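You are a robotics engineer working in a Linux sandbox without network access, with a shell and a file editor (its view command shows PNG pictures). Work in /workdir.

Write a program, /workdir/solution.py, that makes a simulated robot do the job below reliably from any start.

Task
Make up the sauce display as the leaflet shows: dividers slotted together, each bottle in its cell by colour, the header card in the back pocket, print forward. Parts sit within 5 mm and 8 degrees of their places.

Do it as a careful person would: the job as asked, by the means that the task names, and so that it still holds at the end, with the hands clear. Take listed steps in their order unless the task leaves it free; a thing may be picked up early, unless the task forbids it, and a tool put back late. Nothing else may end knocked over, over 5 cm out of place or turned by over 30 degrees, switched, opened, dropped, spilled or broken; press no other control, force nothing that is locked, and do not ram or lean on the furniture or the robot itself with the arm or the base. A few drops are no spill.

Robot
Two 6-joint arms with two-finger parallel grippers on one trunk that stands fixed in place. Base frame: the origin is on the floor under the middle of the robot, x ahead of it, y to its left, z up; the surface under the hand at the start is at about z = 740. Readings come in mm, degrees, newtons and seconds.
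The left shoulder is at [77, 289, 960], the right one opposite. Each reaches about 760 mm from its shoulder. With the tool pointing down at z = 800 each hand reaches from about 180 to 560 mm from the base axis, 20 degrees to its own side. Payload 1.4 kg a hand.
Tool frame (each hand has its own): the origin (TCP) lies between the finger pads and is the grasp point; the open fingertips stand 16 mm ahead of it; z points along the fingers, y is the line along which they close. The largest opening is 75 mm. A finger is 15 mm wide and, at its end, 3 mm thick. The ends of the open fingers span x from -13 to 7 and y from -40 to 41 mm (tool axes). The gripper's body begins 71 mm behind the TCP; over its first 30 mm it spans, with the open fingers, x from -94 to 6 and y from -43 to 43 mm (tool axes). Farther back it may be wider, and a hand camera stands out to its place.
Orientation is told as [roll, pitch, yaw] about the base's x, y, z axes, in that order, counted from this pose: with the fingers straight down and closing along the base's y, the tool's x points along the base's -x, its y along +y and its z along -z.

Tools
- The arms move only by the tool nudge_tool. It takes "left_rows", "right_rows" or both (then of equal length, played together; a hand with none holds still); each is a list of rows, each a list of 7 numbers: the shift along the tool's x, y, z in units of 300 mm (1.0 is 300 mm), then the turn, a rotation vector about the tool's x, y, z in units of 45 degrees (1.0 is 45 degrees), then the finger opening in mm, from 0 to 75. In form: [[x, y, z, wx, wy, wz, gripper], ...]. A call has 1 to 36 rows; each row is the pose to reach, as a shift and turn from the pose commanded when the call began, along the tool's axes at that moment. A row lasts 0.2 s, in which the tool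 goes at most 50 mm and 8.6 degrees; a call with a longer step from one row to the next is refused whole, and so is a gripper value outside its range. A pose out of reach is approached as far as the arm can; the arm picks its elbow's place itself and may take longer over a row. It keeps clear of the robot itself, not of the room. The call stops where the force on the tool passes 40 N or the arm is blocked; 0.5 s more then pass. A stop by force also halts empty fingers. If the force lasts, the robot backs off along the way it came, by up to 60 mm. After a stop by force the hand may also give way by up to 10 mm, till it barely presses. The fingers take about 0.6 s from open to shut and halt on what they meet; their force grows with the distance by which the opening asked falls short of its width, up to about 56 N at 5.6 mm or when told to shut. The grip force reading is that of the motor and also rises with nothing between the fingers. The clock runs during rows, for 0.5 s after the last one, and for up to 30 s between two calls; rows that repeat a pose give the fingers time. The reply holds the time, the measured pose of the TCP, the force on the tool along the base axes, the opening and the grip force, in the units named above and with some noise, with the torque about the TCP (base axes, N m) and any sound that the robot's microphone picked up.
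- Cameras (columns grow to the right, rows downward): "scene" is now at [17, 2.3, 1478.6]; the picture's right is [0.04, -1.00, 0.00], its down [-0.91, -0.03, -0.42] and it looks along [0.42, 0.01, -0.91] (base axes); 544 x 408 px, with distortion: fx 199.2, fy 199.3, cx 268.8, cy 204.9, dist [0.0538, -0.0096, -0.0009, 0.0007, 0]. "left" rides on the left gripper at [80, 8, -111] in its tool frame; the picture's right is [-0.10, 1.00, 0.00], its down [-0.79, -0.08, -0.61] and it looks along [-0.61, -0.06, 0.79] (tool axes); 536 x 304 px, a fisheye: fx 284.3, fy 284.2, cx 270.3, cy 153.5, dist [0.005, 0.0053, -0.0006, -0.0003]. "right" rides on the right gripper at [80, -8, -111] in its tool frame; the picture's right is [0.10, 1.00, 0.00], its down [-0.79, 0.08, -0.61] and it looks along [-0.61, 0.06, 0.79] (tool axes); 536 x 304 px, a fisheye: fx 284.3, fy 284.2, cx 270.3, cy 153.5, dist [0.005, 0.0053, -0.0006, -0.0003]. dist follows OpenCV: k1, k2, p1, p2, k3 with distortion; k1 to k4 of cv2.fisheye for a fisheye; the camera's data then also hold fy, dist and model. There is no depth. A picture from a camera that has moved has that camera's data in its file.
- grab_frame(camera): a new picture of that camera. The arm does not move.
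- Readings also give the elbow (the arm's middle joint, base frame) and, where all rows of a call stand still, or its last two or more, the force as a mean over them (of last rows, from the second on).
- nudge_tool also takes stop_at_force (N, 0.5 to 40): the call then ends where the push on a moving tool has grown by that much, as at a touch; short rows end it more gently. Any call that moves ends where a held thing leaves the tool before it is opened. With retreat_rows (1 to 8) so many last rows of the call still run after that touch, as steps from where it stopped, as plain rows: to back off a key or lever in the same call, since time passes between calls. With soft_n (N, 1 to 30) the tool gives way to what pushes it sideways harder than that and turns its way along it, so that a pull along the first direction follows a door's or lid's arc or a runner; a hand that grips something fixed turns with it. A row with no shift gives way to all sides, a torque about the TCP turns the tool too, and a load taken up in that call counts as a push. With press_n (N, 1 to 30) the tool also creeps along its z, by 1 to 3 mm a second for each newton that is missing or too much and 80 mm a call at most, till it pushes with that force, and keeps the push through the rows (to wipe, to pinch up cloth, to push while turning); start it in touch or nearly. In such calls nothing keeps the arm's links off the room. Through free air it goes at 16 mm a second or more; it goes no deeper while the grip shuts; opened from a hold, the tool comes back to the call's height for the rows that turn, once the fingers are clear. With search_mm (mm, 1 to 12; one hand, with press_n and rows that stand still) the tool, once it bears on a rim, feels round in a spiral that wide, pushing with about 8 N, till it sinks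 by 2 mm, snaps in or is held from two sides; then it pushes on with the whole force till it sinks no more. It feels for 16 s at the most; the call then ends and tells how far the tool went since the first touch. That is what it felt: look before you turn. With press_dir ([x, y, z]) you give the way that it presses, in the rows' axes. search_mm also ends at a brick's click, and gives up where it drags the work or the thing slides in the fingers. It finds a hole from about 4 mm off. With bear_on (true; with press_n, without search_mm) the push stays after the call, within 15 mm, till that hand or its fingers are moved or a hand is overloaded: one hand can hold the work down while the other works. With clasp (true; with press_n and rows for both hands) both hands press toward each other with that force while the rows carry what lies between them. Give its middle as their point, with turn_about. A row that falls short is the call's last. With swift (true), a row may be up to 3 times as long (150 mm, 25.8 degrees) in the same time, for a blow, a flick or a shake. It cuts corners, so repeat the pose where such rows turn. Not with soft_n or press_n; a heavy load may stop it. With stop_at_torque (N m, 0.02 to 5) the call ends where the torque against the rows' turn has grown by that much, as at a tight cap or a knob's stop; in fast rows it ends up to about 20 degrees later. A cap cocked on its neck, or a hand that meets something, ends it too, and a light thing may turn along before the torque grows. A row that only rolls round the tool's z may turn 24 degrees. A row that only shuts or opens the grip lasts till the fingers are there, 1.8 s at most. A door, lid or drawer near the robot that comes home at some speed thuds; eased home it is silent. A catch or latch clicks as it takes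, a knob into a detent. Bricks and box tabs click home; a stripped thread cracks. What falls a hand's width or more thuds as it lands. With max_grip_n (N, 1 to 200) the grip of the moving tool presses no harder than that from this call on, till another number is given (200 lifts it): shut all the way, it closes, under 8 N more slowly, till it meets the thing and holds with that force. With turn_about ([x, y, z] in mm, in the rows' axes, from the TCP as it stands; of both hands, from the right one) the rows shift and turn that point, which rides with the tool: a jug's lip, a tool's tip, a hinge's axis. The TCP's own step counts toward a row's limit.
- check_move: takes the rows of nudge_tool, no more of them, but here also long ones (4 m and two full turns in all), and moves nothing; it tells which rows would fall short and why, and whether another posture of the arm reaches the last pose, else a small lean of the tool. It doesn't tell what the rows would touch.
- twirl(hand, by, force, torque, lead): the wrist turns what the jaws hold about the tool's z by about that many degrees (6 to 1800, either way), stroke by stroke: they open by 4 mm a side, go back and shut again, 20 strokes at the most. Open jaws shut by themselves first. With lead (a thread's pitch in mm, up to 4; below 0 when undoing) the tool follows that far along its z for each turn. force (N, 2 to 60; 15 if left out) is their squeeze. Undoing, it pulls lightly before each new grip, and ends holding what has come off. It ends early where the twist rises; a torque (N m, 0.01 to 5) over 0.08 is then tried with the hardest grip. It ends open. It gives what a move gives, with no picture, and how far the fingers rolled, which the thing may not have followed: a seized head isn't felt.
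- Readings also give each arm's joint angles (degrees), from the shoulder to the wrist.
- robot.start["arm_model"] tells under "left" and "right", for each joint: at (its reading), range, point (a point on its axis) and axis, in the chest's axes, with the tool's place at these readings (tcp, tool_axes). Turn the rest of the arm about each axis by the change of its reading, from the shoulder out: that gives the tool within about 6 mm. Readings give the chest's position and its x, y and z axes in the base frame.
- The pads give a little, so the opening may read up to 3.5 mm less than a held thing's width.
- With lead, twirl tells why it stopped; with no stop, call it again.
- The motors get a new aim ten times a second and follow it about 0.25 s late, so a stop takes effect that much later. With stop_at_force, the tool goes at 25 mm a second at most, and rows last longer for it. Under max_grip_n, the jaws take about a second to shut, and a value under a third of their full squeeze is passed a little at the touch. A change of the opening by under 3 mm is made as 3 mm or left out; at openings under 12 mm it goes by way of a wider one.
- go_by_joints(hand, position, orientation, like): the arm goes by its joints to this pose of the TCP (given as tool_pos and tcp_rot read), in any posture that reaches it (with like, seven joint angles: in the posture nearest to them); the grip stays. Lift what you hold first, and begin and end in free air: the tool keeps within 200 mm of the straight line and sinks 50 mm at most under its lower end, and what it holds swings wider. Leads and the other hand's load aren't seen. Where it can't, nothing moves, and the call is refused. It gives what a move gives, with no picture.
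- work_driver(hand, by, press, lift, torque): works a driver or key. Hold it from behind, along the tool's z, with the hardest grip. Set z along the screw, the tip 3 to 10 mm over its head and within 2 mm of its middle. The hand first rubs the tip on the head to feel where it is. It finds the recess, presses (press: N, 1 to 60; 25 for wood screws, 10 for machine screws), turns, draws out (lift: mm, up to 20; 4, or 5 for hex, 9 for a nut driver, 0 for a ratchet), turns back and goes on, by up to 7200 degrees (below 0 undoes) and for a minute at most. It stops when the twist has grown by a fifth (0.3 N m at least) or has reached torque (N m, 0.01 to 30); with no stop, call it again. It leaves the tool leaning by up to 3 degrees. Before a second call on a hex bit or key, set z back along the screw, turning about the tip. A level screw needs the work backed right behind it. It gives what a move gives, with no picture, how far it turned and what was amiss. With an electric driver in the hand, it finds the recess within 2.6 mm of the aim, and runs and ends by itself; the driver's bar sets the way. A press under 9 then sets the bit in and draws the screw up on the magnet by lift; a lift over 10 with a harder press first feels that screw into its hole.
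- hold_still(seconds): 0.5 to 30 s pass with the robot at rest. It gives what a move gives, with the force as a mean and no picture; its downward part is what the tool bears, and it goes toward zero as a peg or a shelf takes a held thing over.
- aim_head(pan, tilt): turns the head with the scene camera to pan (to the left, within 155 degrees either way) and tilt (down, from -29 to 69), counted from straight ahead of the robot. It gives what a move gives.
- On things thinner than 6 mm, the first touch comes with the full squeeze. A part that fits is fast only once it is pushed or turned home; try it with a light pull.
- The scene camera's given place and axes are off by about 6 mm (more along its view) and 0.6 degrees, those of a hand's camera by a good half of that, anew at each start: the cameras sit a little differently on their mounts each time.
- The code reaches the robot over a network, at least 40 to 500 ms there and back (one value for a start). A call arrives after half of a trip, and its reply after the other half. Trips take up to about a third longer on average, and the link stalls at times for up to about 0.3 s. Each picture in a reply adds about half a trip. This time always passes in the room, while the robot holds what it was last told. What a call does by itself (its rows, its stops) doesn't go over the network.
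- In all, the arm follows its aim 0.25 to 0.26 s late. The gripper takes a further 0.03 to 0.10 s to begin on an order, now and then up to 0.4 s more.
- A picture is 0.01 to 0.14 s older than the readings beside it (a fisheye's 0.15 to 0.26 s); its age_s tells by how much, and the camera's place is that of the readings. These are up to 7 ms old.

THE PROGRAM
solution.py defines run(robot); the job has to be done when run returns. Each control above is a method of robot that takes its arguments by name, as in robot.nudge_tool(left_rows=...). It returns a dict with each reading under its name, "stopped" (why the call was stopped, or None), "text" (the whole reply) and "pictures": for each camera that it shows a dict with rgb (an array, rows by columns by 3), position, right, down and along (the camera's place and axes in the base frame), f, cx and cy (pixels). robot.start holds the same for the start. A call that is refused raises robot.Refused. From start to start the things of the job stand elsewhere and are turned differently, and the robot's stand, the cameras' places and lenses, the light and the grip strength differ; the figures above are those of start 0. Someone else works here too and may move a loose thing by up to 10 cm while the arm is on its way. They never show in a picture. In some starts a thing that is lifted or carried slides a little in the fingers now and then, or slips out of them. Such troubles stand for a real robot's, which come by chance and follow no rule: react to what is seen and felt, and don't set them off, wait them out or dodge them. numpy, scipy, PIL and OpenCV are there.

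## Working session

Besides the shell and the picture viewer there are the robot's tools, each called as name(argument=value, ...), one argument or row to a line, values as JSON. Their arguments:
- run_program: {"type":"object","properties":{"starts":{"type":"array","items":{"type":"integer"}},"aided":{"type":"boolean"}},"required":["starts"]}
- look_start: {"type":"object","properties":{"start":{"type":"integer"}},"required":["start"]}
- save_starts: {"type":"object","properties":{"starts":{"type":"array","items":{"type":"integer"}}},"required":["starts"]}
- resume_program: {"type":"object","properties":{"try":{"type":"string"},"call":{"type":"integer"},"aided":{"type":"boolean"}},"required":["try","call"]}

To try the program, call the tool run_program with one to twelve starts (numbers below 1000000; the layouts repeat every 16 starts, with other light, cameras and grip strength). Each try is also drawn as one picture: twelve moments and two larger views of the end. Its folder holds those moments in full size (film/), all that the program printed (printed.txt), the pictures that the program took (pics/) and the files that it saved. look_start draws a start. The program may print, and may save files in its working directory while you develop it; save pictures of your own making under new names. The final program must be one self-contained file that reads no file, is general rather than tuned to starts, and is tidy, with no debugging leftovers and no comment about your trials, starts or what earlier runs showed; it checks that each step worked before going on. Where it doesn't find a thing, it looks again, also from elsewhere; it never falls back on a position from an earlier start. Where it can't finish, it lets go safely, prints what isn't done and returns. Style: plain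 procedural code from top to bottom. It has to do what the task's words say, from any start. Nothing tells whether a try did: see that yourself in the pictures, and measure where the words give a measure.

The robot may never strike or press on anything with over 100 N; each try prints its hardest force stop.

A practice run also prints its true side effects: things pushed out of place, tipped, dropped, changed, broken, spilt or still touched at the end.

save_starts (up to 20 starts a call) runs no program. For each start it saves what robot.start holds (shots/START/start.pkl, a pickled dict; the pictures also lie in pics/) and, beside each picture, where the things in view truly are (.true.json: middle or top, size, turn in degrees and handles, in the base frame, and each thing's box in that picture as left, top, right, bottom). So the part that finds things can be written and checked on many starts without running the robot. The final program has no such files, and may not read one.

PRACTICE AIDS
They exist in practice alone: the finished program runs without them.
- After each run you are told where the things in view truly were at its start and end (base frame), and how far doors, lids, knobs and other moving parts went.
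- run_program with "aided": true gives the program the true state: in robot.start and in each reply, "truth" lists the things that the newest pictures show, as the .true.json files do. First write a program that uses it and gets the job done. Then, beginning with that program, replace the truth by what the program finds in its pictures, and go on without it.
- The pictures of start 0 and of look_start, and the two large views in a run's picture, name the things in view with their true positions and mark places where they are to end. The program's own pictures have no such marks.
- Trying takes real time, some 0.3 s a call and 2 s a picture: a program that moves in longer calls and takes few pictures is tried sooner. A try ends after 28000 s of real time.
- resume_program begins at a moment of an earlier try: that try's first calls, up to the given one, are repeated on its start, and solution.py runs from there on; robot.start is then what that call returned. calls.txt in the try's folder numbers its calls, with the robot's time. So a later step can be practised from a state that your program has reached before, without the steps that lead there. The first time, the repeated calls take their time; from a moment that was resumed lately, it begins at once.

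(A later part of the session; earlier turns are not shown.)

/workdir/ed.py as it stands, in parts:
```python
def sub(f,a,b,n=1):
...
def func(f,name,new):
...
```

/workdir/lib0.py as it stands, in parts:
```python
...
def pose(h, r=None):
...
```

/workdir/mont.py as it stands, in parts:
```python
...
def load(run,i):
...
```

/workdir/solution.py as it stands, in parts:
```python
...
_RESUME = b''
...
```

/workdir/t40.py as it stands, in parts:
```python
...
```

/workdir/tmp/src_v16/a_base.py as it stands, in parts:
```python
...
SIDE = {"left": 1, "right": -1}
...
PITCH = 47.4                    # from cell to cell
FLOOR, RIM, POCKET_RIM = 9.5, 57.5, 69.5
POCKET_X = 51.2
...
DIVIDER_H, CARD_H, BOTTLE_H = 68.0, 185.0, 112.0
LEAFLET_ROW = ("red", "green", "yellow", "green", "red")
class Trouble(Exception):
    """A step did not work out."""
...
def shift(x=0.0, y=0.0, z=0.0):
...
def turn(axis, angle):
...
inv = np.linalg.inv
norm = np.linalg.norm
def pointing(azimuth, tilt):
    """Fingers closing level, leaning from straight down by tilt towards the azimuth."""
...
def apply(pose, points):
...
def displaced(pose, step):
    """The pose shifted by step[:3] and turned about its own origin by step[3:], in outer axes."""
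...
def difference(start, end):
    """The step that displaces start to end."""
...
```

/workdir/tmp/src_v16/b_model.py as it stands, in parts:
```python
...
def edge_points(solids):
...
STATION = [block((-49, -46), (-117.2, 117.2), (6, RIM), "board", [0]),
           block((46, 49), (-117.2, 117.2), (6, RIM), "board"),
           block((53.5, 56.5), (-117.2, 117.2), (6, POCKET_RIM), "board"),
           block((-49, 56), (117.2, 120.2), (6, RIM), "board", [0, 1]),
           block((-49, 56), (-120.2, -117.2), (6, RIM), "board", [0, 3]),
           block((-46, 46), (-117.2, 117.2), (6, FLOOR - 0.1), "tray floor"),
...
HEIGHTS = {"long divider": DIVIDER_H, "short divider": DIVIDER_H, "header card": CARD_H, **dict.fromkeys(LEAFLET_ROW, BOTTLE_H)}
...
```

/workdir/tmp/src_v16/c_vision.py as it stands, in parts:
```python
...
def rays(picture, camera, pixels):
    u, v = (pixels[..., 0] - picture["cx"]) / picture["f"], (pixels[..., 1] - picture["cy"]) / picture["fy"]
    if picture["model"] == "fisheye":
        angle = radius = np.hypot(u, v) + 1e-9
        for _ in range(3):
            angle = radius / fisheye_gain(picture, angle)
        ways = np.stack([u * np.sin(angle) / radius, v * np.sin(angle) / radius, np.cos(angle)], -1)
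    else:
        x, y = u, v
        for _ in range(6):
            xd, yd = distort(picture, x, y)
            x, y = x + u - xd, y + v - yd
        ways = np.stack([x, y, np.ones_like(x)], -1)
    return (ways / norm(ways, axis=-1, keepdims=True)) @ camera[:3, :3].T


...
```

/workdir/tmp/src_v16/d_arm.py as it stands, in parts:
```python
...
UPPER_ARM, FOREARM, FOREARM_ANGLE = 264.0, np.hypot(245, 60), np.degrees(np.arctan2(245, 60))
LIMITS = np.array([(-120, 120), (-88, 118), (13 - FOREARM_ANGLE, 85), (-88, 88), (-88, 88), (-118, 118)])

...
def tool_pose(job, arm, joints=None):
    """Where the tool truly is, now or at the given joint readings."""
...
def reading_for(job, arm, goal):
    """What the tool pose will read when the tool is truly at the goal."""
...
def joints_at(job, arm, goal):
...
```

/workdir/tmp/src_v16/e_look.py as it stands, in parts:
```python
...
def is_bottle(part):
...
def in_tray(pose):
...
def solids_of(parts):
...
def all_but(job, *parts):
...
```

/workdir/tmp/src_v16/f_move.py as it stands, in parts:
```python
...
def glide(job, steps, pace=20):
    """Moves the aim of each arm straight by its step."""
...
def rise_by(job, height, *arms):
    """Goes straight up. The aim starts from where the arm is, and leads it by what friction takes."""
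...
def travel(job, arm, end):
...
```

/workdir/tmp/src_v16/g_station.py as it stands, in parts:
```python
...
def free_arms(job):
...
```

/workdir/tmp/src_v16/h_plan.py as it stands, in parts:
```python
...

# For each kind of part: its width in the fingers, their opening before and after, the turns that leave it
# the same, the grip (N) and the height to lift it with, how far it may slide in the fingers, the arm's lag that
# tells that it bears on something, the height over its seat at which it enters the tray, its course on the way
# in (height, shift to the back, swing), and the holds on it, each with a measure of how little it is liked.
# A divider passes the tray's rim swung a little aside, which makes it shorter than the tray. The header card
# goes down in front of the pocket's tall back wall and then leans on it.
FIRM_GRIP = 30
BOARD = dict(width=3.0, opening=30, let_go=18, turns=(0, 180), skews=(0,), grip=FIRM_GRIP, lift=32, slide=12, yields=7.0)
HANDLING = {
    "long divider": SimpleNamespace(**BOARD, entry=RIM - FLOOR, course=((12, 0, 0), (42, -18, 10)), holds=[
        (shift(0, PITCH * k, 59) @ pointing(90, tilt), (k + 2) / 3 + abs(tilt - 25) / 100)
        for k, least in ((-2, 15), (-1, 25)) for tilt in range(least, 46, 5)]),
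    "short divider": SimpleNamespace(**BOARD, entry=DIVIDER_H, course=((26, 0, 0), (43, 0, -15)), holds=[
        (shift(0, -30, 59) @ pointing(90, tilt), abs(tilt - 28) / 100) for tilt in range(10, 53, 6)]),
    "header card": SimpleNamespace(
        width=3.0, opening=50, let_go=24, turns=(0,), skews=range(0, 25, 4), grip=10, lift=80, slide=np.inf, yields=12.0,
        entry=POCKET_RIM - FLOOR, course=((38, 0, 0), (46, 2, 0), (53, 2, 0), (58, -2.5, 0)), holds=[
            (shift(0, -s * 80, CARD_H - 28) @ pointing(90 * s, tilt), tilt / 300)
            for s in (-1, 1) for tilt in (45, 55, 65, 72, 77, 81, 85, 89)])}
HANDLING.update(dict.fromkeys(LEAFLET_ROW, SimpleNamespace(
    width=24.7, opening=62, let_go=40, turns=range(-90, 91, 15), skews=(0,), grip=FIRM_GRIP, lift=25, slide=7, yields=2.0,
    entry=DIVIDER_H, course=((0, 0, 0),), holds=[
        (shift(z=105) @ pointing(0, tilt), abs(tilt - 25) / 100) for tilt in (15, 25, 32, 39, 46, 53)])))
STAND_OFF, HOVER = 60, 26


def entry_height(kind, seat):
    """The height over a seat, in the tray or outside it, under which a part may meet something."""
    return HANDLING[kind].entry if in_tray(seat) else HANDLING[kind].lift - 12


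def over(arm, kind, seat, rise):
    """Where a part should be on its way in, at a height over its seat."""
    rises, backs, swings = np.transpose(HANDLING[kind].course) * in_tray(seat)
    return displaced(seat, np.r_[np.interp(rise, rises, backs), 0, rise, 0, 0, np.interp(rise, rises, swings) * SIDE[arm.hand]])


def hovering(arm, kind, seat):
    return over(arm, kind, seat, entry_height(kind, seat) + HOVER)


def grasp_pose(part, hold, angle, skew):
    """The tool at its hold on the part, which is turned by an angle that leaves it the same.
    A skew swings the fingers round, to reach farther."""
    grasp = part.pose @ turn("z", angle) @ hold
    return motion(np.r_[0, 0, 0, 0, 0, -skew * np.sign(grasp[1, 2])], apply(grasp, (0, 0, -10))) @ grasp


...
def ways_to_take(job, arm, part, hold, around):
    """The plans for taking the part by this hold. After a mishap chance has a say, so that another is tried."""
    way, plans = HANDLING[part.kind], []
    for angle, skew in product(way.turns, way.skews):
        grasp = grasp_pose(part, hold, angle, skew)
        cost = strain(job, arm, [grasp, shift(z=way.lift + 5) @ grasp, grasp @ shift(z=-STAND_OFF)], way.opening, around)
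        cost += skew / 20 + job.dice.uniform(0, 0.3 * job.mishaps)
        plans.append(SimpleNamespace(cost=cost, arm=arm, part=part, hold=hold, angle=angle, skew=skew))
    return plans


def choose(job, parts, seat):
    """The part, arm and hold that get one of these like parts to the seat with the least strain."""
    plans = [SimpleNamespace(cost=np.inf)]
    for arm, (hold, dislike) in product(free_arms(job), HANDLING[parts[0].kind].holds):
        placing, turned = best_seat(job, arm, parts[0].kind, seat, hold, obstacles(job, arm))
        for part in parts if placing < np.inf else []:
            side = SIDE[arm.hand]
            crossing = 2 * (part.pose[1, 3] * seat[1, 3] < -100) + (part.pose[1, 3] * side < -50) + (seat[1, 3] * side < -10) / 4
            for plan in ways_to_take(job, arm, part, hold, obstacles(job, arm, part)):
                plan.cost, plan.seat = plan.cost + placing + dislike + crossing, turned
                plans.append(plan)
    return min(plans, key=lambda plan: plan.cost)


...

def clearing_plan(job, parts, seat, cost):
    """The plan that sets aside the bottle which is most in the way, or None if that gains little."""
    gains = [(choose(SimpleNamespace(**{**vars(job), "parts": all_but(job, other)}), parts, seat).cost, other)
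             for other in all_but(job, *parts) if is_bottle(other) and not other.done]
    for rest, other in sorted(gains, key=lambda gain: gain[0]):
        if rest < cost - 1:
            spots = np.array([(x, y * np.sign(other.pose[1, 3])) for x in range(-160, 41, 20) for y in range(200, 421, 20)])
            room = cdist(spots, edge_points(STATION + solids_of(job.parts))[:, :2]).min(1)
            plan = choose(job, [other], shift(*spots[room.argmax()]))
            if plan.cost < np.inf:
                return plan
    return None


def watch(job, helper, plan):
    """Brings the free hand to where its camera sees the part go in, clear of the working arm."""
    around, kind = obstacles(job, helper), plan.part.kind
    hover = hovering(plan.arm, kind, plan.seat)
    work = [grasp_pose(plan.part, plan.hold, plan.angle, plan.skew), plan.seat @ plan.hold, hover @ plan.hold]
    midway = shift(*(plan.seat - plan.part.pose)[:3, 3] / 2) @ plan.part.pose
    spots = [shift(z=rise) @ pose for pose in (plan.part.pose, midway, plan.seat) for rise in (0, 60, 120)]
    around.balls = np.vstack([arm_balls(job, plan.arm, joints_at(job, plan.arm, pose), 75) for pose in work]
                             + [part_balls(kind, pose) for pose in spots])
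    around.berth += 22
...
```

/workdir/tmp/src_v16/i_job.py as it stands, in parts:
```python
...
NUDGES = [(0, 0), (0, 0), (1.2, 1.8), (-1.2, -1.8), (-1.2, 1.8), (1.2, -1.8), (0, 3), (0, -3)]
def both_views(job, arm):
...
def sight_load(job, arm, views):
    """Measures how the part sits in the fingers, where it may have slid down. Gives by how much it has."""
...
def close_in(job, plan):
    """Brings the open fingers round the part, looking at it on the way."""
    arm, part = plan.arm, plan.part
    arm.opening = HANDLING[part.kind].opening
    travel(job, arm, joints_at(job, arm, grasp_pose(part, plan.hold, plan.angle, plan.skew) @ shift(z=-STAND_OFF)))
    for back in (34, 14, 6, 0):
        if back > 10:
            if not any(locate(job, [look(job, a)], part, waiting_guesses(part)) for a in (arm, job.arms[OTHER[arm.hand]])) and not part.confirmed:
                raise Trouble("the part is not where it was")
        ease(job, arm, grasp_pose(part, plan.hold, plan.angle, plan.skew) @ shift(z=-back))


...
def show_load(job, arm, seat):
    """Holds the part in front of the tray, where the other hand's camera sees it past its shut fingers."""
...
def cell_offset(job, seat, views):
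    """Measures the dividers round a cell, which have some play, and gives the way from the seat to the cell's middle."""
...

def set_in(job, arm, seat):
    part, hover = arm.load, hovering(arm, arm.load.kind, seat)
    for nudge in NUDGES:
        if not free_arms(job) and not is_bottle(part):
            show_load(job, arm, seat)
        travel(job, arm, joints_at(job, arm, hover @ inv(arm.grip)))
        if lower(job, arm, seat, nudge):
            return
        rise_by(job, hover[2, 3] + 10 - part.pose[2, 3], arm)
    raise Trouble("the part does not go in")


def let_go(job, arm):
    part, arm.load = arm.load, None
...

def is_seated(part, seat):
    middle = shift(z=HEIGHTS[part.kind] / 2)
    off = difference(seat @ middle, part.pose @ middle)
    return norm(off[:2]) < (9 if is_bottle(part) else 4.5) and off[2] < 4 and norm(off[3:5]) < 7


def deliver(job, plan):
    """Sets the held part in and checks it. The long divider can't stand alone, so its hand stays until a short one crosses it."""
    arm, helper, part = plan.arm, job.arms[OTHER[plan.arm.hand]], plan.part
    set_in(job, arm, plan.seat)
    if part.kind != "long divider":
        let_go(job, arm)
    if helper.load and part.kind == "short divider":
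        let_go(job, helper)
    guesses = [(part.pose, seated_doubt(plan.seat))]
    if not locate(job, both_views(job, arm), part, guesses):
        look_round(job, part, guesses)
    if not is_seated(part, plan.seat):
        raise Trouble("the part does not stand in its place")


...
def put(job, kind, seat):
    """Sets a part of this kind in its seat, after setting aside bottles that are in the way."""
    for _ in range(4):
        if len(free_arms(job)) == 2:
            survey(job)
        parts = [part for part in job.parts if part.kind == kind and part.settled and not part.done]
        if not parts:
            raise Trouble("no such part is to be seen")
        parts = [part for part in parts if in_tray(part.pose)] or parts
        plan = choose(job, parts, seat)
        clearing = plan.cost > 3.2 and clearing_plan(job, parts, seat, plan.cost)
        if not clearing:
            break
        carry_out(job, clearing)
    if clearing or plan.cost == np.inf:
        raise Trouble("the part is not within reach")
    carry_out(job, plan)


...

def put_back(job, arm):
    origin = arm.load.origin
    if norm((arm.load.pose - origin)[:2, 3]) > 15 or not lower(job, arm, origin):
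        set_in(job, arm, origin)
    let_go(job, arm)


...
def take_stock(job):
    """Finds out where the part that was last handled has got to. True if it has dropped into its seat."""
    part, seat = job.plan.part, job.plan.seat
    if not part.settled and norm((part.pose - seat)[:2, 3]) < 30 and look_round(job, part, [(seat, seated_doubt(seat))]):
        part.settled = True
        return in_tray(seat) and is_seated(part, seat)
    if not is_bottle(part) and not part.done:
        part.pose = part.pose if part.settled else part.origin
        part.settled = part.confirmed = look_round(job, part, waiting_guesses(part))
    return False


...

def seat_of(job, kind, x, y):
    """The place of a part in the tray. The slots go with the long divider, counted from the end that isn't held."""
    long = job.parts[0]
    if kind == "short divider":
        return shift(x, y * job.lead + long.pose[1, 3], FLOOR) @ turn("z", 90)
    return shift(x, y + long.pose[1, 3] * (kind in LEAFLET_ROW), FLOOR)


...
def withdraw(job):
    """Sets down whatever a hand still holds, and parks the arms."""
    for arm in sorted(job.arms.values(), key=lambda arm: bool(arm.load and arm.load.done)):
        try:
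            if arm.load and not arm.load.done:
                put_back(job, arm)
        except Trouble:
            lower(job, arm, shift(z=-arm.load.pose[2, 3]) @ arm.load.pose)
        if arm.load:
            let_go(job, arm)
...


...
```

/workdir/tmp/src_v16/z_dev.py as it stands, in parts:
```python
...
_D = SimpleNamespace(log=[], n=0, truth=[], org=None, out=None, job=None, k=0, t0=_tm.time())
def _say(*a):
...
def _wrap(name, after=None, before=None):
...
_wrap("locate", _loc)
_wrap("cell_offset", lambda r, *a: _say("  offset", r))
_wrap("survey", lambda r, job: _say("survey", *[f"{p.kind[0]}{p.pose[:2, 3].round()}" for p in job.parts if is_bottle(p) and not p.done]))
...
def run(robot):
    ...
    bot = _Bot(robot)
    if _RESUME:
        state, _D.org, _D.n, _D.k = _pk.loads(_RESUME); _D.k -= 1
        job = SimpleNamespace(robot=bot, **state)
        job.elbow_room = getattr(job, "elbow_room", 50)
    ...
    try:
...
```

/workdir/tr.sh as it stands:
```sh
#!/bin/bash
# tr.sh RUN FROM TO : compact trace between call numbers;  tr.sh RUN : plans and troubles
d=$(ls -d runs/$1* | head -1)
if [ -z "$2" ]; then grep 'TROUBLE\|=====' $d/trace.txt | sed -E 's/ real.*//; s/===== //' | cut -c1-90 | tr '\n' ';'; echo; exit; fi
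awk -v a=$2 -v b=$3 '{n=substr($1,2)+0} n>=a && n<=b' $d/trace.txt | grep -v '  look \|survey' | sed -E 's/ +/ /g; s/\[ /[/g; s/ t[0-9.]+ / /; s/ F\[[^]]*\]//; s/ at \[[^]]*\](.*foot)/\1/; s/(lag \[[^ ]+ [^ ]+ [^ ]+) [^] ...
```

```bash
cd /workdir; cat > e2.py <<'E'
from ed import *
sub('d','(13 - FOREARM_ANGLE, 85)','(13 - FOREARM_ANGLE, 154 - FOREARM_ANGLE)')
s=open('src/h_plan.py').read()
i=s.index('# For each kind of part'); j=s.index('def grasp_pose')
s=s[:i]+'''# For each kind of part: its width in the fingers, their opening before and after, the turns that leave it
# the same, the grip (N) and the height to lift it with, how far it may slide in the fingers, the arm's lag that
# tells that it bears on something, the height over its seat at which it enters the tray, and the holds on it,
# each with a measure of how little it is liked. Its course lists stops on the way in, from the lowest up: height,
# shift to the back, and, for the left arm, shift to the left, tilt and swing.
# A divider passes the tray's rim swung a little aside, which makes it shorter than the tray. The header card
# dips its near corner in front of the pocket's tall back wall, leans on that wall, enters, and then slides
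# to the pocket's near end, which makes room for the far corner.
FIRM_GRIP = 30
BOARD = dict(width=3.0, opening=30, let_go=18, turns=(0, 180), skews=(0,), grip=FIRM_GRIP, lift=32, slide=12, yields=7.0)
HANDLING = {
    "long divider": SimpleNamespace(**BOARD, entry=RIM - FLOOR, course=((12, 0, 0, 0, 0), (42, -18, 0, 0, 10)), holds=[
        (shift(0, PITCH * k, 59) @ pointing(90, tilt), (k + 2) / 3 + abs(tilt - 25) / 100)
        for k, least in ((-2, 15), (-1, 25)) for tilt in range(least, 46, 5)]),
    "short divider": SimpleNamespace(**BOARD, entry=DIVIDER_H, course=((26, 0, 0, 0, 0), (43, 0, 0, 0, -15)), holds=[
        (shift(0, -30, 59) @ pointing(90, tilt), abs(tilt - 28) / 100) for tilt in range(10, 53, 6)]),
    "header card": SimpleNamespace(
        width=3.0, opening=50, let_go=24, turns=(0,), skews=range(0, 25, 4), grip=10, lift=80, slide=np.inf, yields=12.0,
        entry=POCKET_RIM - FLOOR + 8,
        course=((14, 0, 0, 0, 0), (32, 0, 2.5, -4, 0), (48, 1.5, 2.5, -4, 0), (49, 1.5, 2.5, -4, 0), (51, 2.5, -5, -4, 0),
                (61, 3, -5, -4, 0), (62, 3, -5, -4, 0), (63.5, -2, -5, -4, 0)),
        holds=[(shift(0, -s * 80, CARD_H - 28) @ pointing(90 * s, tilt), tilt / 300)
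               for s in (-1, 1) for tilt in (45, 55, 65, 72, 77, 81, 85, 89)])}
HANDLING.update(dict.fromkeys(LEAFLET_ROW, SimpleNamespace(
    width=24.7, opening=62, let_go=40, turns=range(-90, 91, 15), skews=(0,), grip=FIRM_GRIP, lift=25, slide=7, yields=2.0,
    entry=DIVIDER_H, course=((0, 0, 0, 0, 0),), holds=[
        (shift(z=105) @ pointing(0, tilt), abs(tilt - 25) / 100) for tilt in (15, 25, 32, 39, 46, 53)])))
STAND_OFF, HOVER = 60, 26


def opening_for(part):
    return HANDLING[part.kind].let_go if in_tray(part.pose) else HANDLING[part.kind].opening


def entry_height(kind, seat):
    """The height over a seat, in the tray or outside it, under which a part may meet something."""
    return HANDLING[kind].entry if in_tray(seat) else HANDLING[kind].lift - 12


def over(arm, kind, seat, rise):
    """Where a part should be on its way in, at a height over its seat."""
    heights, *columns = np.transpose(HANDLING[kind].course) * in_tray(seat)
    back, aside, tilt, swing = (np.interp(rise, heights, column) for column in columns)
    side = SIDE[arm.hand]
    return displaced(seat, np.array([back, aside * side, rise, tilt * side, 0, swing * side]))


def hovering(arm, kind, seat):
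    return over(arm, kind, seat, entry_height(kind, seat) + HOVER)


'''+s[j:]
open('src/h_plan.py','w').write(s)
sub('h','grasp @ shift(z=-STAND_OFF)], way.opening, around)','grasp @ shift(z=-STAND_OFF)], opening_for(part), around)')
sub('i','arm.opening = HANDLING[part.kind].opening\n','arm.opening = opening_for(part)\n')
sub('h','crossing = 2 * (','crossing = 4 * (')
func('h','clearing_plan','''
def clearing_plan(job, parts, seat, cost):
    """The plan that sets aside one of the bottles that are in the way, or None if that gains little."""
    def cost_without(bottles):
        return choose(SimpleNamespace(**{**vars(job), "parts": all_but(job, *bottles)}), parts, seat).cost

    hindering = [other for other in all_but(job, *parts) if is_bottle(other) and not other.done]
    least = cost_without(hindering)
    if not least < cost - 1:
        return None
    for other in sorted(hindering, key=lambda other: -min(norm((other.pose - part.pose)[:2, 3]) for part in parts)):
        rest = [bottle for bottle in hindering if bottle is not other]
        if cost_without(rest) < min(cost - 1, max(least + 0.7, GOOD_ENOUGH)):
            hindering = rest
    for other in hindering:
        spots = np.array([(x, y * np.sign(other.pose[1, 3])) for x in range(-160, 41, 20) for y in range(200, 421, 20)])
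        room = cdist(spots, edge_points(STATION + solids_of(job.parts))[:, :2]).min(1)
        for spot in spots[np.argsort(-room)[:13:4]]:
            plan = choose(job, [other], shift(*spot))
            if plan.cost < GOOD_ENOUGH:
                return plan
    return None
''')
sub('h','STAND_OFF, HOVER = 60, 26\n','STAND_OFF, HOVER = 60, 26\nGOOD_ENOUGH = 3.2               # the cost of a plan under which no bottle is set aside for it\n')
sub('i','plan.cost > 3.2 and','plan.cost > GOOD_ENOUGH and')
sub('i','for _ in range(4):\n        if len(free','for _ in range(6):\n        if len(free')
func('i','lower','''
def lower(job, arm, seat, nudge):
    """Lowers the part in small steps until it is down or bears on something; True if it is in its seat.
    Each step steers it back to its course, but a board only until the tray guides it."""
    part, way, entry = arm.load, HANDLING[arm.load.kind], entry_height(arm.load.kind, seat)
    guided, looks, stops = min(entry, RIM - FLOOR) - 2, [entry + 14, np.inf], [-9] + [stop[0] for stop in way.course if stop[0]]
    goal, offset, stuck = tool_pose(job, arm), np.zeros(3), False
    for _ in range(45):
        if looks and part.pose[2, 3] - seat[2, 3] < looks[-1]:
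            views = both_views(job, arm)
            sight_load(job, arm, views)
            offset = seat[:3, :2] @ nudge + (cell_offset(job, seat, views) if is_bottle(part) and in_tray(seat) else 0)
            looks.pop()
        rise, start = part.pose[2, 3] - seat[2, 3], tool_pose(job, arm)
        if rise < 1.2 or stuck and arm.reading[2, 3] - arm.aim[2, 3] > way.yields + 5 * (3 < rise < guided - 20):
            break
        aside = norm((over(arm, part.kind, seat, rise) - part.pose)[:2, 3] + offset[:2])
        drop = 2 if entry + 1 < rise < entry + 9 and aside > 1.2 else min(rise + 1.5, 5.5 if rise > 36 or rise < 12 else 9)
        if in_tray(seat) and rise - drop < stops[-1]:
            drop = rise - stops.pop()
        if rise < guided and not is_bottle(part) or stuck and rise < entry + 1:
            start = shift(z=start[2, 3] - goal[2, 3]) @ goal
        goal = shift(*offset * np.interp(rise, (guided - 30, guided - 6), (0, 1))) @ over(arm, part.kind, seat, rise - drop) @ inv(arm.grip)
        glide(job, [(arm, difference(reading_for(job, arm, start), reading_for(job, arm, goal)))], 8)
        stuck = drop >= 2 and part.pose[2, 3] - seat[2, 3] > rise - drop / 2
    if (4 if is_bottle(part) else -9) < part.pose[2, 3] - seat[2, 3] < guided - 20:
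        sight_load(job, arm, both_views(job, arm))
    return part.pose[2, 3] - seat[2, 3] <= 4
''')
func('i','set_in','''
def set_in(job, arm, seat):
    part, hover = arm.load, hovering(arm, arm.load.kind, seat)
    for nudge in NUDGES:
        if norm((part.pose - seat)[:2, 3]) > 12 or part.pose[2, 3] > hover[2, 3]:
            if not free_arms(job) and not is_bottle(part) and in_tray(seat):
                show_load(job, arm, seat)
            travel(job, arm, joints_at(job, arm, hover @ inv(arm.grip)))
        if lower(job, arm, seat, nudge):
            return
        rise_by(job, hover[2, 3] + 10 - part.pose[2, 3], arm)
    raise Trouble("the part does not go in")
''')
func('i','put_back','''
def put_back(job, arm):
    set_in(job, arm, arm.load.origin)
    let_go(job, arm)
''')
sub('i','lower(job, arm, shift(z=-arm.load.pose[2, 3]) @ arm.load.pose)','lower(job, arm, shift(z=-arm.load.pose[2, 3]) @ arm.load.pose, NUDGES[0])')
func('i','is_seated','''
def is_seated(job, part, seat):
    """After mishaps, less is asked: at last no more than the task does."""
    middle = shift(z=HEIGHTS[part.kind] / 2)
    off = difference(seat @ middle, part.pose @ middle)
    return norm(off[:2]) < (3.4 + 0.4 * job.mishaps if in_tray(seat) else 12) and off[2] < 4 and norm(off[3:5]) < 7
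''')
sub('i','is_seated(part, plan.seat)','is_seated(job, part, plan.seat)')
sub('i','and is_seated(part, seat)','and is_seated(job, part, seat)')
func('i','seat_of','''
def seat_of(job, kind, x, y):
    """The place of a part in the tray. The slots go with the long divider, counted from the end that isn't held."""
    if kind == "short divider":
        return shift(x, y * job.lead + job.parts[0].pose[1, 3], FLOOR) @ turn("z", 90)
    return shift(x, y, FLOOR)
''')
E
python3 e2.py; python3 - <<'E'
from dev import *
arm=SimpleNamespace(hand='left'); seat=shift(POCKET_X,0,FLOOR)
for r in (90,63.5,62,51,49,32,14): print(r,apply(over(arm,'header card',seat,r),[(0,115.5,0),(0,-115.5,0)]).ravel())
E
timeout 500 python3 t19.py 0 1 4 6 8 9 14 15 | cut -c1-330
```

```text
90 [  49.2   110.22   91.44   49.2  -120.22  107.56]
63.5 [  49.2   110.22   64.94   49.2  -120.22   81.06]
62 [  54.2   110.22   63.44   54.2  -120.22   79.56]
51 [  53.7   110.22   52.44   53.7  -120.22   68.56]
49 [  52.7   117.72   50.44   52.7  -112.72   66.56]
32 [  51.2   117.72   33.44   51.2  -112.72   49.56]
14 [  51.2  115.5   23.5   51.2 -115.5   23.5]
L0 [465.   0.] lL15y-94:0.8v9 sR34:2.2show8 sL22:1.2v9 sR22:1.5v9 sL22:1.6v9 yL32:0.4v7 gL39:0.5v8 gR39:0.5v8 rL39:0.6v8 rR32:0.6v8 yR25:0.5v8 gL25:1.1v8 gR25:1.0v8 rL25:1.2v8 rR25:1.0v8 hL65s12:1.7v8+72s8:0.9v8 [55s, 873s]
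L1 [515. 100.] lL15y-94:1.1v9 sR28:2.6show6 sL22:1.4v9 *gR25:0.1NOWATCH sR28:2.4v9 sL22:1.7v9 yL39:0.4v8 gL39:1.0v8 gR46:0.8v7 rL39:0.8v8 rR46:0.8v7 yR46:0.8v8 gL25:1.0v8 gR46:1.0v7 rL32:1.1v8 rR32:1.1v8 hR89s8:1.7v7+77s20:1.5v7 [54s, 928s]
L4 [465. 150.] lL15y-94:1.2v9 sR34:2.7show7 sL28:1.3v9 *yR25:0.4NOWATCH sR34:1.9v9 sL22:1.7v9 yL25:0.3v8 gL32:0.6v7 gR39:1.0v7 rL32:0.7v7 rR46:0.6v7 yR46:1.2v8 gL25:1.1v8 gR39:1.2v7 rL25:1.0v8 rR32:1.1v8 hR89:1.1v7+65s20:1.5v7 [56s, 920s]
L6 [565.   0.] lR40y-47:3.0v8 sL34:2.7show9 sR34:1.2v9 sL34:2.7v9 sR34:1.7v9 yL53:0.7v8 gL46:1.2v8 gR46:1.1v8 rL46:1.0v7 rR46:1.0v7 yR39:0.7v8 gL39:1.1v8 gR32:1.5v8 rL46:1.0v8 rR32:1.0v8 hL89s20:2.8v6+89s20:1.5v6 [42s, 921s]
L8 [515. 150.] lL15y-94:1.2v9 *rR25:0.1 sR34:2.2show6 sL22:1.7v9 *gR25:0.1v7 sR40:2.2v9 sL22:1.7v9 yL46:0.5v8 gL39:0.8v8 gR53:0.9v8 rL39:1.0v7 rR53:0.9v7 yR53:1.1v8 gL25:1.0v8 gR46:1.1v7 rL32:0.9v8 rR39:1.1v7 hR89s12:1.7v7+77s24:1.7v7 [56s, 970s]
L9 [515. -50.] lR15y-94:1.0v9 *yL25:0.2 sL34:2.8show8 sR34:1.5v9 sL22:2.2v9 sR22:2.7v9 yR32:0.4v8 gL39:0.9v7 gR39:0.6v8 rL39:0.8v8 rR39:0.8v8 yL39:0.5v8 gL32:1.1v8 gR32:1.0v8 rL32:1.0v8 rR25:1.0v8 hL89s8:2.0v7+81s16:1.3v7 [50s, 921s]
L14 [565. -50.] lR25y-94:2.0v9 sL40:2.1show9 sR34:1.6v9 *rL32:0.2NOWATCH sL34:1.3v9 sR34:2.5v9 yL53:0.7v8 gL53:1.1v8 gR46:1.1v8 rL46:0.9v7 rR39:1.0v7 yR39:0.6v8 gL46:1.1v8 gR46:1.2v8 rL46:1.1v8 rR32:1.0v8 hL89s20:2.6v6+89s20:1.6v6 [41s, 942s]
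L15 [465. 100.] lR15y-94:1.0v9 *rL25:0.1 sL40:2.4show9 sR28:1.6v9 sL16:1.5v9 sR28:2.1v9 yL25:0.5v8 gL32:0.7v7 gR39:0.6v8 rL39:0.6v8 rR39:0.6v8 yR39:0.8v8 gL25:1.0v8 gR32:1.1v8 rL25:1.1v8 rR32:1.1v8 hR85:1.4v7+65s16:1.3v7 [50s, 905s]
```

```bash
cd /workdir; cat > e3.py <<'E'
from ed import *
sub('i','> 12 or part.pose[2, 3] > hover[2, 3]:','> 12 or part.pose[2, 3] > hover[2, 3] - HOVER:')
sub('z','''        state, _D.org, _D.n, _D.k = _pk.loads(_RESUME); _D.k -= 1
''','''        state, _D.org, _D.n, _D.k = _pk.loads(_RESUME[min(_RESUME, key=lambda c: abs(c - robot.start["clock"]))]); _D.k -= 1
''')
sub('z','    if _RESUME:\n','    if _RESUME and robot.start["clock"] > 1:\n')
E
python3 e3.py; cat > build.py <<'E'
# python3 build.py [final | dev [RUN CK]...]
import os,sys,glob,pickle
src=''.join(open(f).read() for f in sorted(glob.glob('/workdir/src/[a-y]_*.py'))).rstrip()+'\n'
if sys.argv[1]=='dev':
    blobs={}
    for run,k in zip(sys.argv[2::2],sys.argv[3::2]):
        d=glob.glob(f'/workdir/runs/{run}*')[0]; blob=open(f'{d}/ck_{int(k):02d}.pkl','rb').read(); n=pickle.loads(blob)[2]
        clock=[r['clock'] for m,_,_,r in pickle.load(open(d+'/log.pkl','rb'))[0] if m==n][0]; blobs[clock]=blob; print('resume',d,'call',n,'clock',clock)
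    src+=f'\n_RESUME = {blobs!r}\n_ONLY = {os.environ.get("ONLY","")!r}\n'+open('/workdir/src/z_dev.py').read()
open('/workdir/solution.py','w').write(src); compile(src,'solution.py','exec')
E
python3 build.py dev 016_start65 16 016_start78 16 016_start79 16 016_start66 16
```

```text
Traceback (most recent call last):
  File "/workdir/build.py", line 8, in <module>
    clock=[r['clock'] for m,_,_,r in pickle.load(open(d+'/log.pkl','rb'))[0] if m==n][0]; blobs[clock]=blob; print('resume',d,'call',n,'clock',clock)
           ~^^^^^^^^^
KeyError: 'clock'
```

```bash
cd /workdir; python3 - <<'E'
import pickle
L=pickle.load(open('runs/016_start65/log.pkl','rb'))[0]
r=[r for m,n,_,r in L if n=='grab_frame'][-1]; print(r.keys(), r['text'][:300], {k:v for k,v in list(r['pictures'].values())[0].items()})
E
```

```text
dict_keys(['stopped', 'text', 'taken', 'truth', 'pictures']) taken {'position': array([ 112.9, -487.5, 1116. ]), 'right': array([ 0.4152,  0.9096, -0.0172]), 'down': array([ 0.6162, -0.2673,  0.7408]), 'along': array([ 0.6692, -0.3181, -0.6715]), 'f': 284.3, 'cx': 270.3, 'cy': 153.5, 'fy': 284.2, 'dist': array([ 0.005 ,  0.0053, -0.0006, -0.0003]), 'model': 'fisheye', 'age_s': 0.201}
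```

```bash
cd /workdir; cat > build.py <<'E'
# python3 build.py [final | dev [RUN CK]...]
import os,sys,glob,pickle
src=''.join(open(f).read() for f in sorted(glob.glob('/workdir/src/[a-y]_*.py'))).rstrip()+'\n'
if sys.argv[1]=='dev':
    blobs={}
    for run,k in zip(sys.argv[2::2],sys.argv[3::2]):
        d=glob.glob(f'/workdir/runs/{run}*')[0]; blob=open(f'{d}/ck_{int(k):02d}.pkl','rb').read(); n=pickle.loads(blob)[2]
        r=[r for m,_,_,r in pickle.load(open(d+'/log.pkl','rb'))[0] if m==n][0]
        key=tuple(map(float,r['left_tool_pos'] if 'left_tool_pos' in r else list(r['pictures'].values())[0]['position'])); blobs[key]=blob; print('resume',d,'call',n,key)
    src+=f'\n_RESUME = {blobs!r}\n_ONLY = {os.environ.get("ONLY","")!r}\n'+open('/workdir/src/z_dev.py').read()
open('/workdir/solution.py','w').write(src); compile(src,'solution.py','exec')
E
cat > e3.py <<'E'
from ed import *
sub('z','''_pk.loads(_RESUME[min(_RESUME, key=lambda c: abs(c - robot.start["clock"]))])''','''_pk.loads(_RESUME[min(_RESUME, key=lambda c: min(norm(np.subtract(c, p)) for p in [q["position"] for q in robot.start["pictures"].values()] + [robot.start.get("left_tool_pos", 0)]))])''')
sub('z','    if _RESUME and robot.start["clock"] > 1:\n','    if _RESUME and robot.start.get("clock", 9) > 1:\n')
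E
python3 e3.py; python3 build.py dev 016_start65 16 016_start78 16 016_start79 16 016_start72 4
```

```text
resume /workdir/runs/016_start65 call 716 (356.5, 274.7, 1012.2)
resume /workdir/runs/016_start78 call 691 (351.2, 84.6, 1013.9)
resume /workdir/runs/016_start79 call 689 (318.9, 278.0, 1006.7)
resume /workdir/runs/016_start72 call 187 (356.4, -101.0, 1048.1)
```

resume_program(
  try="016_start65",
  call=716,
  aided=true,
)

```text
start 65: the program ran to its end; ended at 1353 s after 68 calls; force stops 0; side effects: none; picture: runs/017_start65/film.png
truly, at the start (base frame, mm): long divider middle [385.0, 100.0, 780.0], turned -90.0 degrees; short divider middle [610.0, 350.0, 780.0], turned 0.0 degrees; short divider middle [610.0, 295.0, 780.0], turned 0.0 degrees; short divider middle [610.0, -95.0, 780.0], turned 0.0 degrees; short divider middle [610.0, -150.0, 780.0], turned 0.0 degrees; header card middle [640.0, 100.0, 838.0], turned -90.0 degrees; red sauce bottle middle [474.0, 348.0, 796.0], turned -64.0 degrees; red sauce bottle middle [506.0, 263.0, 796.0], turned 13.0 degrees; green sauce bottle middle [364.0, 317.0, 796.0], turned 65.0 degrees; green sauce bottle middle [356.0, 393.0, 796.0], turned 178.0 degrees; yellow sauce bottle middle [399.0, -196.0, 796.0], turned 3.0 degrees; yellow sauce bottle middle [626.0, 415.0, 796.0], turned 153.0 degrees; green sauce bottle middle [442.0, -79.0, 796.0], turned 85.0 degrees; green sauce bottle middle [603.0, -233.0, 796.0], turned -145.0 degrees; red sauce bottle middle [349.0, -85.0, 796.0], turned -168.0 degrees; red sauce bottle middle [517.0, -102.0, 796.0], turned -72.0 degrees
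truly, at the end (base frame, mm): long divider middle [516.0, 99.0, 784.0], turned -90.0 degrees; short divider middle [516.0, 122.0, 784.0], turned 0.0 degrees; short divider middle [515.0, 170.0, 784.0], turned 0.0 degrees; short divider middle [516.0, 76.0, 784.0], turned 3.0 degrees; short divider middle [516.0, 28.0, 784.0], turned 2.0 degrees; header card middle [566.0, 99.0, 842.0], turned -90.0 degrees; red sauce bottle middle [538.0, 192.0, 806.0], turned -94.0 degrees; red sauce bottle middle [491.0, 193.0, 806.0], turned 58.0 degrees; green sauce bottle middle [492.0, 146.0, 806.0], turned 65.0 degrees; green sauce bottle middle [539.0, 145.0, 806.0], turned 27.0 degrees; yellow sauce bottle middle [539.0, 99.0, 806.0], turned 63.0 degrees; yellow sauce bottle middle [494.0, 97.0, 806.0], turned 122.0 degrees; green sauce bottle middle [494.0, 53.0, 806.0], turned 160.0 degrees; green sauce bottle middle [541.0, 54.0, 806.0], turned -70.0 degrees; red sauce bottle middle [494.0, 4.0, 806.0], turned -124.0 degrees; red sauce bottle middle [540.0, 7.0, 806.0], turned 17.0 degrees
```

resume_program(
  try="016_start78",
  call=691,
  aided=true,
)

```text
start 78: the program ran to its end; ended at 1250 s after 74 calls; force stops 0; side effects: none; picture: runs/018_start78/film.png
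truly, at the start (base frame, mm): long divider middle [435.0, -50.0, 780.0], turned -90.0 degrees; short divider middle [660.0, 200.0, 780.0], turned 0.0 degrees; short divider middle [660.0, 145.0, 780.0], turned 0.0 degrees; short divider middle [660.0, -245.0, 780.0], turned 0.0 degrees; short divider middle [660.0, -300.0, 780.0], turned 0.0 degrees; header card middle [690.0, -50.0, 838.0], turned -90.0 degrees; red sauce bottle middle [429.0, 293.0, 796.0], turned 71.0 degrees; red sauce bottle middle [520.0, 144.0, 796.0], turned -109.0 degrees; green sauce bottle middle [420.0, 175.0, 796.0], turned -178.0 degrees; green sauce bottle middle [502.0, 337.0, 796.0], turned -56.0 degrees; yellow sauce bottle middle [389.0, -361.0, 796.0], turned 92.0 degrees; yellow sauce bottle middle [696.0, 275.0, 796.0], turned 74.0 degrees; green sauce bottle middle [528.0, -246.0, 796.0], turned 159.0 degrees; green sauce bottle middle [540.0, -408.0, 796.0], turned -94.0 degrees; red sauce bottle middle [410.0, -224.0, 796.0], turned -112.0 degrees; red sauce bottle middle [531.0, -326.0, 796.0], turned 102.0 degrees
truly, at the end (base frame, mm): long divider middle [566.0, -51.0, 784.0], turned -90.0 degrees; short divider middle [566.0, 20.0, 784.0], turned 0.0 degrees; short divider middle [566.0, -28.0, 784.0], turned 1.0 degrees; short divider middle [566.0, -74.0, 784.0], turned 1.0 degrees; short divider middle [565.0, -122.0, 784.0], turned 1.0 degrees; header card middle [615.0, -49.0, 842.0], turned -90.0 degrees; red sauce bottle middle [543.0, 43.0, 806.0], turned -3.0 degrees; red sauce bottle middle [591.0, 42.0, 806.0], turned 161.0 degrees; green sauce bottle middle [591.0, -3.0, 806.0], turned 107.0 degrees; green sauce bottle middle [541.0, -3.0, 806.0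], turned -131.0 degrees; yellow sauce bottle middle [590.0, -49.0, 806.0], turned 152.0 degrees; yellow sauce bottle middle [544.0, -53.0, 806.0], turned 45.0 degrees; green sauce bottle middle [541.0, -98.0, 806.0], turned -157.0 degrees; green sauce bottle middle [590.0, -96.0, 806.0], turned -63.0 degrees; red sauce bottle middle [589.0, -143.0, 806.0], turned -67.0 degrees; red sauce bottle middle [540.0, -145.0, 806.0], turned 117.0 degrees
```

```bash
cd /workdir; ls runs | tail -3; python3 t40.py 017 018
```

```text
016_start79
017_start65
018_start78
017_start65 right
   0 yaw -90.0 (49.4,3,71|-2) (52.9,6,70|-0) (53.8,6,70|0) (54.3,4,65|-1) (54.0,5,63|-3) (53.2,-1,58|-2) (53.0,-3,53|2)
018_start78 left
   0 yaw -90.0 (49.2,-6,72|-0) (53.2,-5,72|-1) (53.9,-5,71|-1) (54.0,-4,62|2) (53.7,-5,65|-3) (53.1,-4,57|0) (52.8,2,54|5)
```

```bash
cd /workdir; python3 events.py 016 | tr '\n' ';' | cut -c1-2500; echo; W=150 ./tr.sh 016_start70 352 372
```

```text
== runs/016_start64;275 right slide yellow sauce bottle [  9. -11.  -0.] tilt 1 rise [121. 347. 100.] gap 24.1 lift# 6;lifts 17;== runs/016_start65;529 left slide yellow sauce bottle [ 0. 11. -2.] tilt 1 rise [-181. -300.  168.] gap 24.0 lift# 13;lifts 19;== runs/016_start66;lifts 18;== runs/016_start67;44 left slide green sauce bottle [  2.  -1. -33.] tilt 0 rise [-2.  1. 33.] gap 2.2 lift# 1;47 left slide green sauce bottle [  1.   0. -26.] tilt 0 rise [-3.  1. 58.] gap 2.2 lift# 1;48 left slide green sauce bottle [-90.   0. -21.] tilt 0 rise [96. -2. 79.] gap 2.2 lift# 1;61 left slide green sauce bottle [-16.  -5.   8.] tilt 0 rise [112.  -1.  32.] gap 2.2 lift# 1;62 left slide green sauce bottle [-11.  -5.   9.] tilt 0 rise [121.   0.  23.] gap 2.2 lift# 1;63 left slide green sauce bottle [-12.  -5.  11.] tilt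 0 rise [130.   1.  12.] gap 2.2 lift# 1;229 left slide short divider [-3. -3. -4.] tilt 4 rise [-124. -210.  156.] gap 2.2 lift# 5;441 right slide red sauce bottle [-10.  -7.  -1.] tilt 1 rise [104. 104. 130.] gap 24.1 lift# 10;483 right slide yellow sauce bottle [-1. -6. -5.] tilt 1 rise [ 76. 323. 132.] gap 24.1 lift# 11;696 right slide header card [ 1. -3. -6.] tilt 3 rise [-1. -1. 81.] gap 4.2 lift# 17;lifts 17;== runs/016_start68;lifts 18;== runs/016_start69;44 left slide green sauce bottle [  1.  -1. -35.] tilt 0 rise [-1.  1. 34.] gap 2.3 lift# 1;47 left slide green sauce bottle [  1.  -1. -66.] tilt 0 rise [ -2.   2. 100.] gap 2.3 lift# 1;48 left slide green sauce bottle [-86.   7.  19.] tilt 0 rise [94. -2. 82.] gap 2.3 lift# 1;60 left slide green sauce bottle [-10.  -4.   6.] tilt 0 rise [104.   2.  39.] gap 2.3 lift# 1;61 left slide green sauce bottle [-15.  -7.   9.] tilt 0 rise [115.   3.  29.] gap 2.3 lift# 1;62 left slide green sauce bottle [-17.  -8.   9.] tilt 0 rise [128.   3.  20.] gap 2.3 lift# 1;270 left slide yellow sauce bottle [-0.  6. -4.] tilt 1 rise [  20. -306.  101.] gap 24.1 lift# 6;684 right slide header card [ 1. -3. -8.] tilt 4 rise [-1. -1. 84.] gap 8.9 lift# 17;lifts 17;== runs/016_start70;355 right STOP stopped in row 4 (right hand): the held thing left the tool; the comma held green sauce bottle rise [ 2.  2. 71.] lift# 8;459 right slide red sauce bottle [ 3.  4. -4.] tilt 1 rise [117. 120. 133.] gap 24.1 lift# 11;lifts 18;== runs/016_start71;lifts 17;== runs/016_start72;lifts 5;== runs/016_start73;736 left slide header card [  1.   1. -12.] tilt 1 rise [-3.  1. 82.] gap 5.3 lift# 19;lifts 19;== runs/016_start

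[352] R n5 at [-40.2 -182.6 124.5] lag [6.7 2.1 10.8] gap 24.0 
[354] part green R71/0.73 L108/0.66 R73/0.64 L107/0.64 R72/0.76 L134/0.66 R70/0.46 L110/0.62 R72/0.28 L120/0.53 R75/0.31 L127/0.44 foot [-44.6 -183.6 
[354] -- set_in
[355] TROUBLE a move ended early: stopped in row 4 (right hand): the held thing left the tool; the commanded pose is now the measured one
[358] TRUTH l[1,0,44]y-90 s[1,23,44]y-1 s[1,71,44]y0 s[1,-24,44]y-1 s[1,-72,44]y0 h[125,0,98]y-90 r[-171,303,56] r[-32,164,56] g[-98,169,56] g[23,45,6
[359] R n2 at [-32.4 -178.8 175.7] lag [0. 0.2 0.] gap 15.0 
[360] R n6 at [-31.8 -178.8 211.8] lag [-0.5 -0.1 3.8] gap 15.0 
[361] L n25 at [-363.3 529.8 282.4] lag [-1.5 -1.4 -0.9] gap 75.0 
[362] R n24 at [-370. -539.3 283. ] lag [-1.2 0.5 0.4] gap 15.0 
[363] plan green right cost 1.49 hold [0. 0. 105.] tilt 46 angle 60 skew 0 part [-42.7 -182.4 0. ] seat [23.7 -47.4 9.5]
[363] -- watch
[364] L n25 at [-50.4 146.4 214.9] lag [3. -3.6 -2.5] gap 75.0 
[364] -- take
[365] R n21 at [-64.6 -221.5 147.3] lag [0.4 1.8 -0.7] gap 61.6 
[366] part green R103/0.74 foot [-43.1 -183.9 0.1] up [-0. -0.] yaw 90 e [-1.1 -1. 0.1] tilt 0 yaw -134.0
[367] R n4 at [-55.5 -203.9 130.2] lag [0.3 0.9 -2.3] gap 61.6 
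[368] part green R112/0.82 foot [-42.9 -183.2 0.1] up [-0.1 -0. ] yaw 90 e [-1. -0.2 0.1] tilt 0 yaw -134.0
[369] R n4 at [-49.5 -191.3 113.6] lag [1.6 0.5 -1.1] gap 61.6 
[370] R n3 at [-45.6 -187.3 109.5] lag [1.9 0.9 -1.3] gap 61.6 
[371] R n3 at [-40. -183.4 107.7] lag [-1.3 1.2 -3.7] gap 61.6 
[372] R n2 at [-40.1 -183.1 107.2] lag [-1.2 1. -3.2] gap 24.0 
```

```bash
cd /workdir; cat > events.py <<'E'
# events.py RUNPREFIX... : bottles moved while not held, slides in the fingers, drops (needs aided runs)
import pickle,sys,glob,re,numpy as np
for pre in sys.argv[1:]:
  for d in sorted(glob.glob(f'runs/{pre}*')):
    try: L,st=pickle.load(open(d+'/log.pkl','rb'))
    except Exception: continue
    known=[]; out=[]; tools={}; lifts=0; shut={'left':0,'right':0}
    for n,name,k,r in L:
        for h in('left','right'):
            if h+'_tool_pos' in r: tools[h]=np.array(r[h+'_tool_pos'])
            rows=k.get(h+'_rows')
            if rows: lifts+=rows[-1][6]==0 and not shut[h]; shut[h]=rows[-1][6]==0
        if r['stopped']: out.append(f"{n} lift{lifts} STOP {r['stopped'][:60]}")
        for t in r.get('truth') or []:
            if not('bottle' in t['name'] or 'divider' in t['name'] or 'header' in t['name']): continue
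            c=np.array(t['centre']); same=[q for q in known if q[0]==t['name']]
            near=min(same,key=lambda q:np.linalg.norm(q[1]-c)) if same else None
            if near is None or np.linalg.norm(near[1]-c)>8:
                held=any(np.linalg.norm(c-tools[h])<140 and shut[h] for h in tools)
                if not held and n>8 and (near is not None): out.append(f"{n} lift{lifts} moved {t['name']} {c} tilt {t['tilt']} from {near[1]}")
                if not held or c[2]<812: known.append([t['name'],c])
    txt=open(d+'/trace.txt').read()
    out+=[m[1]+' slid '+m[2] for m in re.finditer(r'\[(\d+)\]\s+slid (\S+)',txt) if float(m[2])>4]
    if out: print(d[5:],'; '.join(out)[:700])
E
python3 events.py 012 013 014 015 016; cat >> src/z_dev.py <<'E'
E
python3 - <<'E'
import sys; sys.path.insert(0,'/workdir')
from ed import *
sub('z','_wrap("cell_offset"','_wrap("sight_load", lambda r, *a: r > 3 and _say(f"  slid {r:.1f}"))\n_wrap("cell_offset"')
E
```

```text
012_start17 461 lift9 STOP stopped in row 5 (left hand): the held thing left the tool; ; 461 lift9 moved green sauce bottle [591. 139. 824.] tilt 108 from [442. -79. 796.]; 461 lift9 moved yellow sauce bottle [538.  92. 806.] tilt 0 from [539.  99. 810.]; 462 lift9 moved green sauce bottle [608. 150. 806.] tilt 82 from [591. 139. 824.]; 463 lift9 moved green sauce bottle [602. 134. 761.] tilt 91 from [608. 150. 806.]; 534 lift11 STOP stopped in row 5 (right hand): the held thing left the tool;
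013_start16 82 lift1 moved header card [517.   1. 843.] tilt 0 from [590.   0. 838.]
013_start18 72 lift1 STOP stopped in row 7 (right hand): the force on the tool passed ; 116 lift1 moved header card [638.  55. 887.] tilt 5 from [640.  50. 838.]; 117 lift1 moved header card [651.  63. 817.] tilt 50 from [640.  50. 838.]
013_start30 46 lift1 STOP stopped in row 7 (left hand): the force on the tool passed i; 61 lift1 STOP stopped in row 3 (left hand): the force on the tool passed i
014_start32 81 lift1 moved header card [515.  -8. 865.] tilt 12 from [590.   0. 838.]; 123 lift1 moved header card [496.  -9. 879.] tilt 16 from [515.  -8. 865.]; 143 lift1 moved header card [485. -10. 887.] tilt 21 from [496.  -9. 879.]
014_start34 48 lift1 STOP stopped in row 7 (right hand): the force on the tool passed ; 122 lift1 moved header card [634.  59. 887.] tilt 3 from [640.  50. 838.]; 129 lift1 moved header card [706.  55. 779.] tilt 107 from [640.  50. 838.]
014_start37 47 lift1 STOP stopped in row 8 (left hand): the force on the tool passed i; 81 lift1 moved header card [624. -11. 832.] tilt 9 from [640.   0. 838.]; 82 lift1 moved header card [640. -11. 812.] tilt 40 from [624. -11. 832.]
015_start48 126 lift2 moved short divider [306. -39. 790.] tilt 26 from [318. -39. 798.]; 130 lift2 moved long divider [490.   1. 776.] tilt 42 from [466.   0. 787.]
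015_start49 191 lift4 moved short divider [360.  80. 790.] tilt 26 from [371.  79. 796.]
015_start53 720 lift17 moved header card [567.  -2. 842.] tilt 0 from [640.   0. 838.]
015_start54 732 lift17 moved header card [615.  -1. 842.] tilt 1 from [690.   0. 838.]
015_start62 822 lift21 STOP stopped in row 7 (left hand): the held thing left the tool; ; 942 lift21 STOP stopped in row 2 (right hand): the held thing left the tool;; 954 lift21 moved header card [ 628. -111.  821.] tilt 30 from [690. -50. 838.]
016_start64 723 lift17 moved header card [515.   1. 842.] tilt 2 from [590.   0. 838.]
016_start65 886 lift19 moved header card [567. 100. 842.] tilt 0 from [640. 100. 838.]
016_start66 786 lift18 moved header card [565.  51. 842.] tilt 2 from [640.  50. 838.]
016_start67 761 lift17 moved header card [567. 102. 842.] tilt 0 from [640. 100. 838.]
016_start68 776 lift18 moved header card [515. 151. 842.] tilt 1 from [590. 150. 838.]
016_start69 735 lift17 moved header card [565.  -1. 842.] tilt 2 from [640.   0. 838.]
016_start70 355 lift8 STOP stopped in row 4 (right hand): the held thing left the tool;; 740 lift18 moved header card [615.  -1. 842.] tilt 1 from [690.   0. 838.]
016_start71 720 lift17 moved header card [565.   1. 842.] tilt 2 from [640.   0. 838.]
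016_start73 802 lift19 moved header card [567. -49. 842.] tilt 0 from [640. -50. 838.]
016_start78 844 lift18 moved header card [616. -50. 842.] tilt 0 from [690. -50. 838.]
016_start79 860 lift18 moved header card [517. 101. 842.] tilt 0 from [590. 100. 838.]
```

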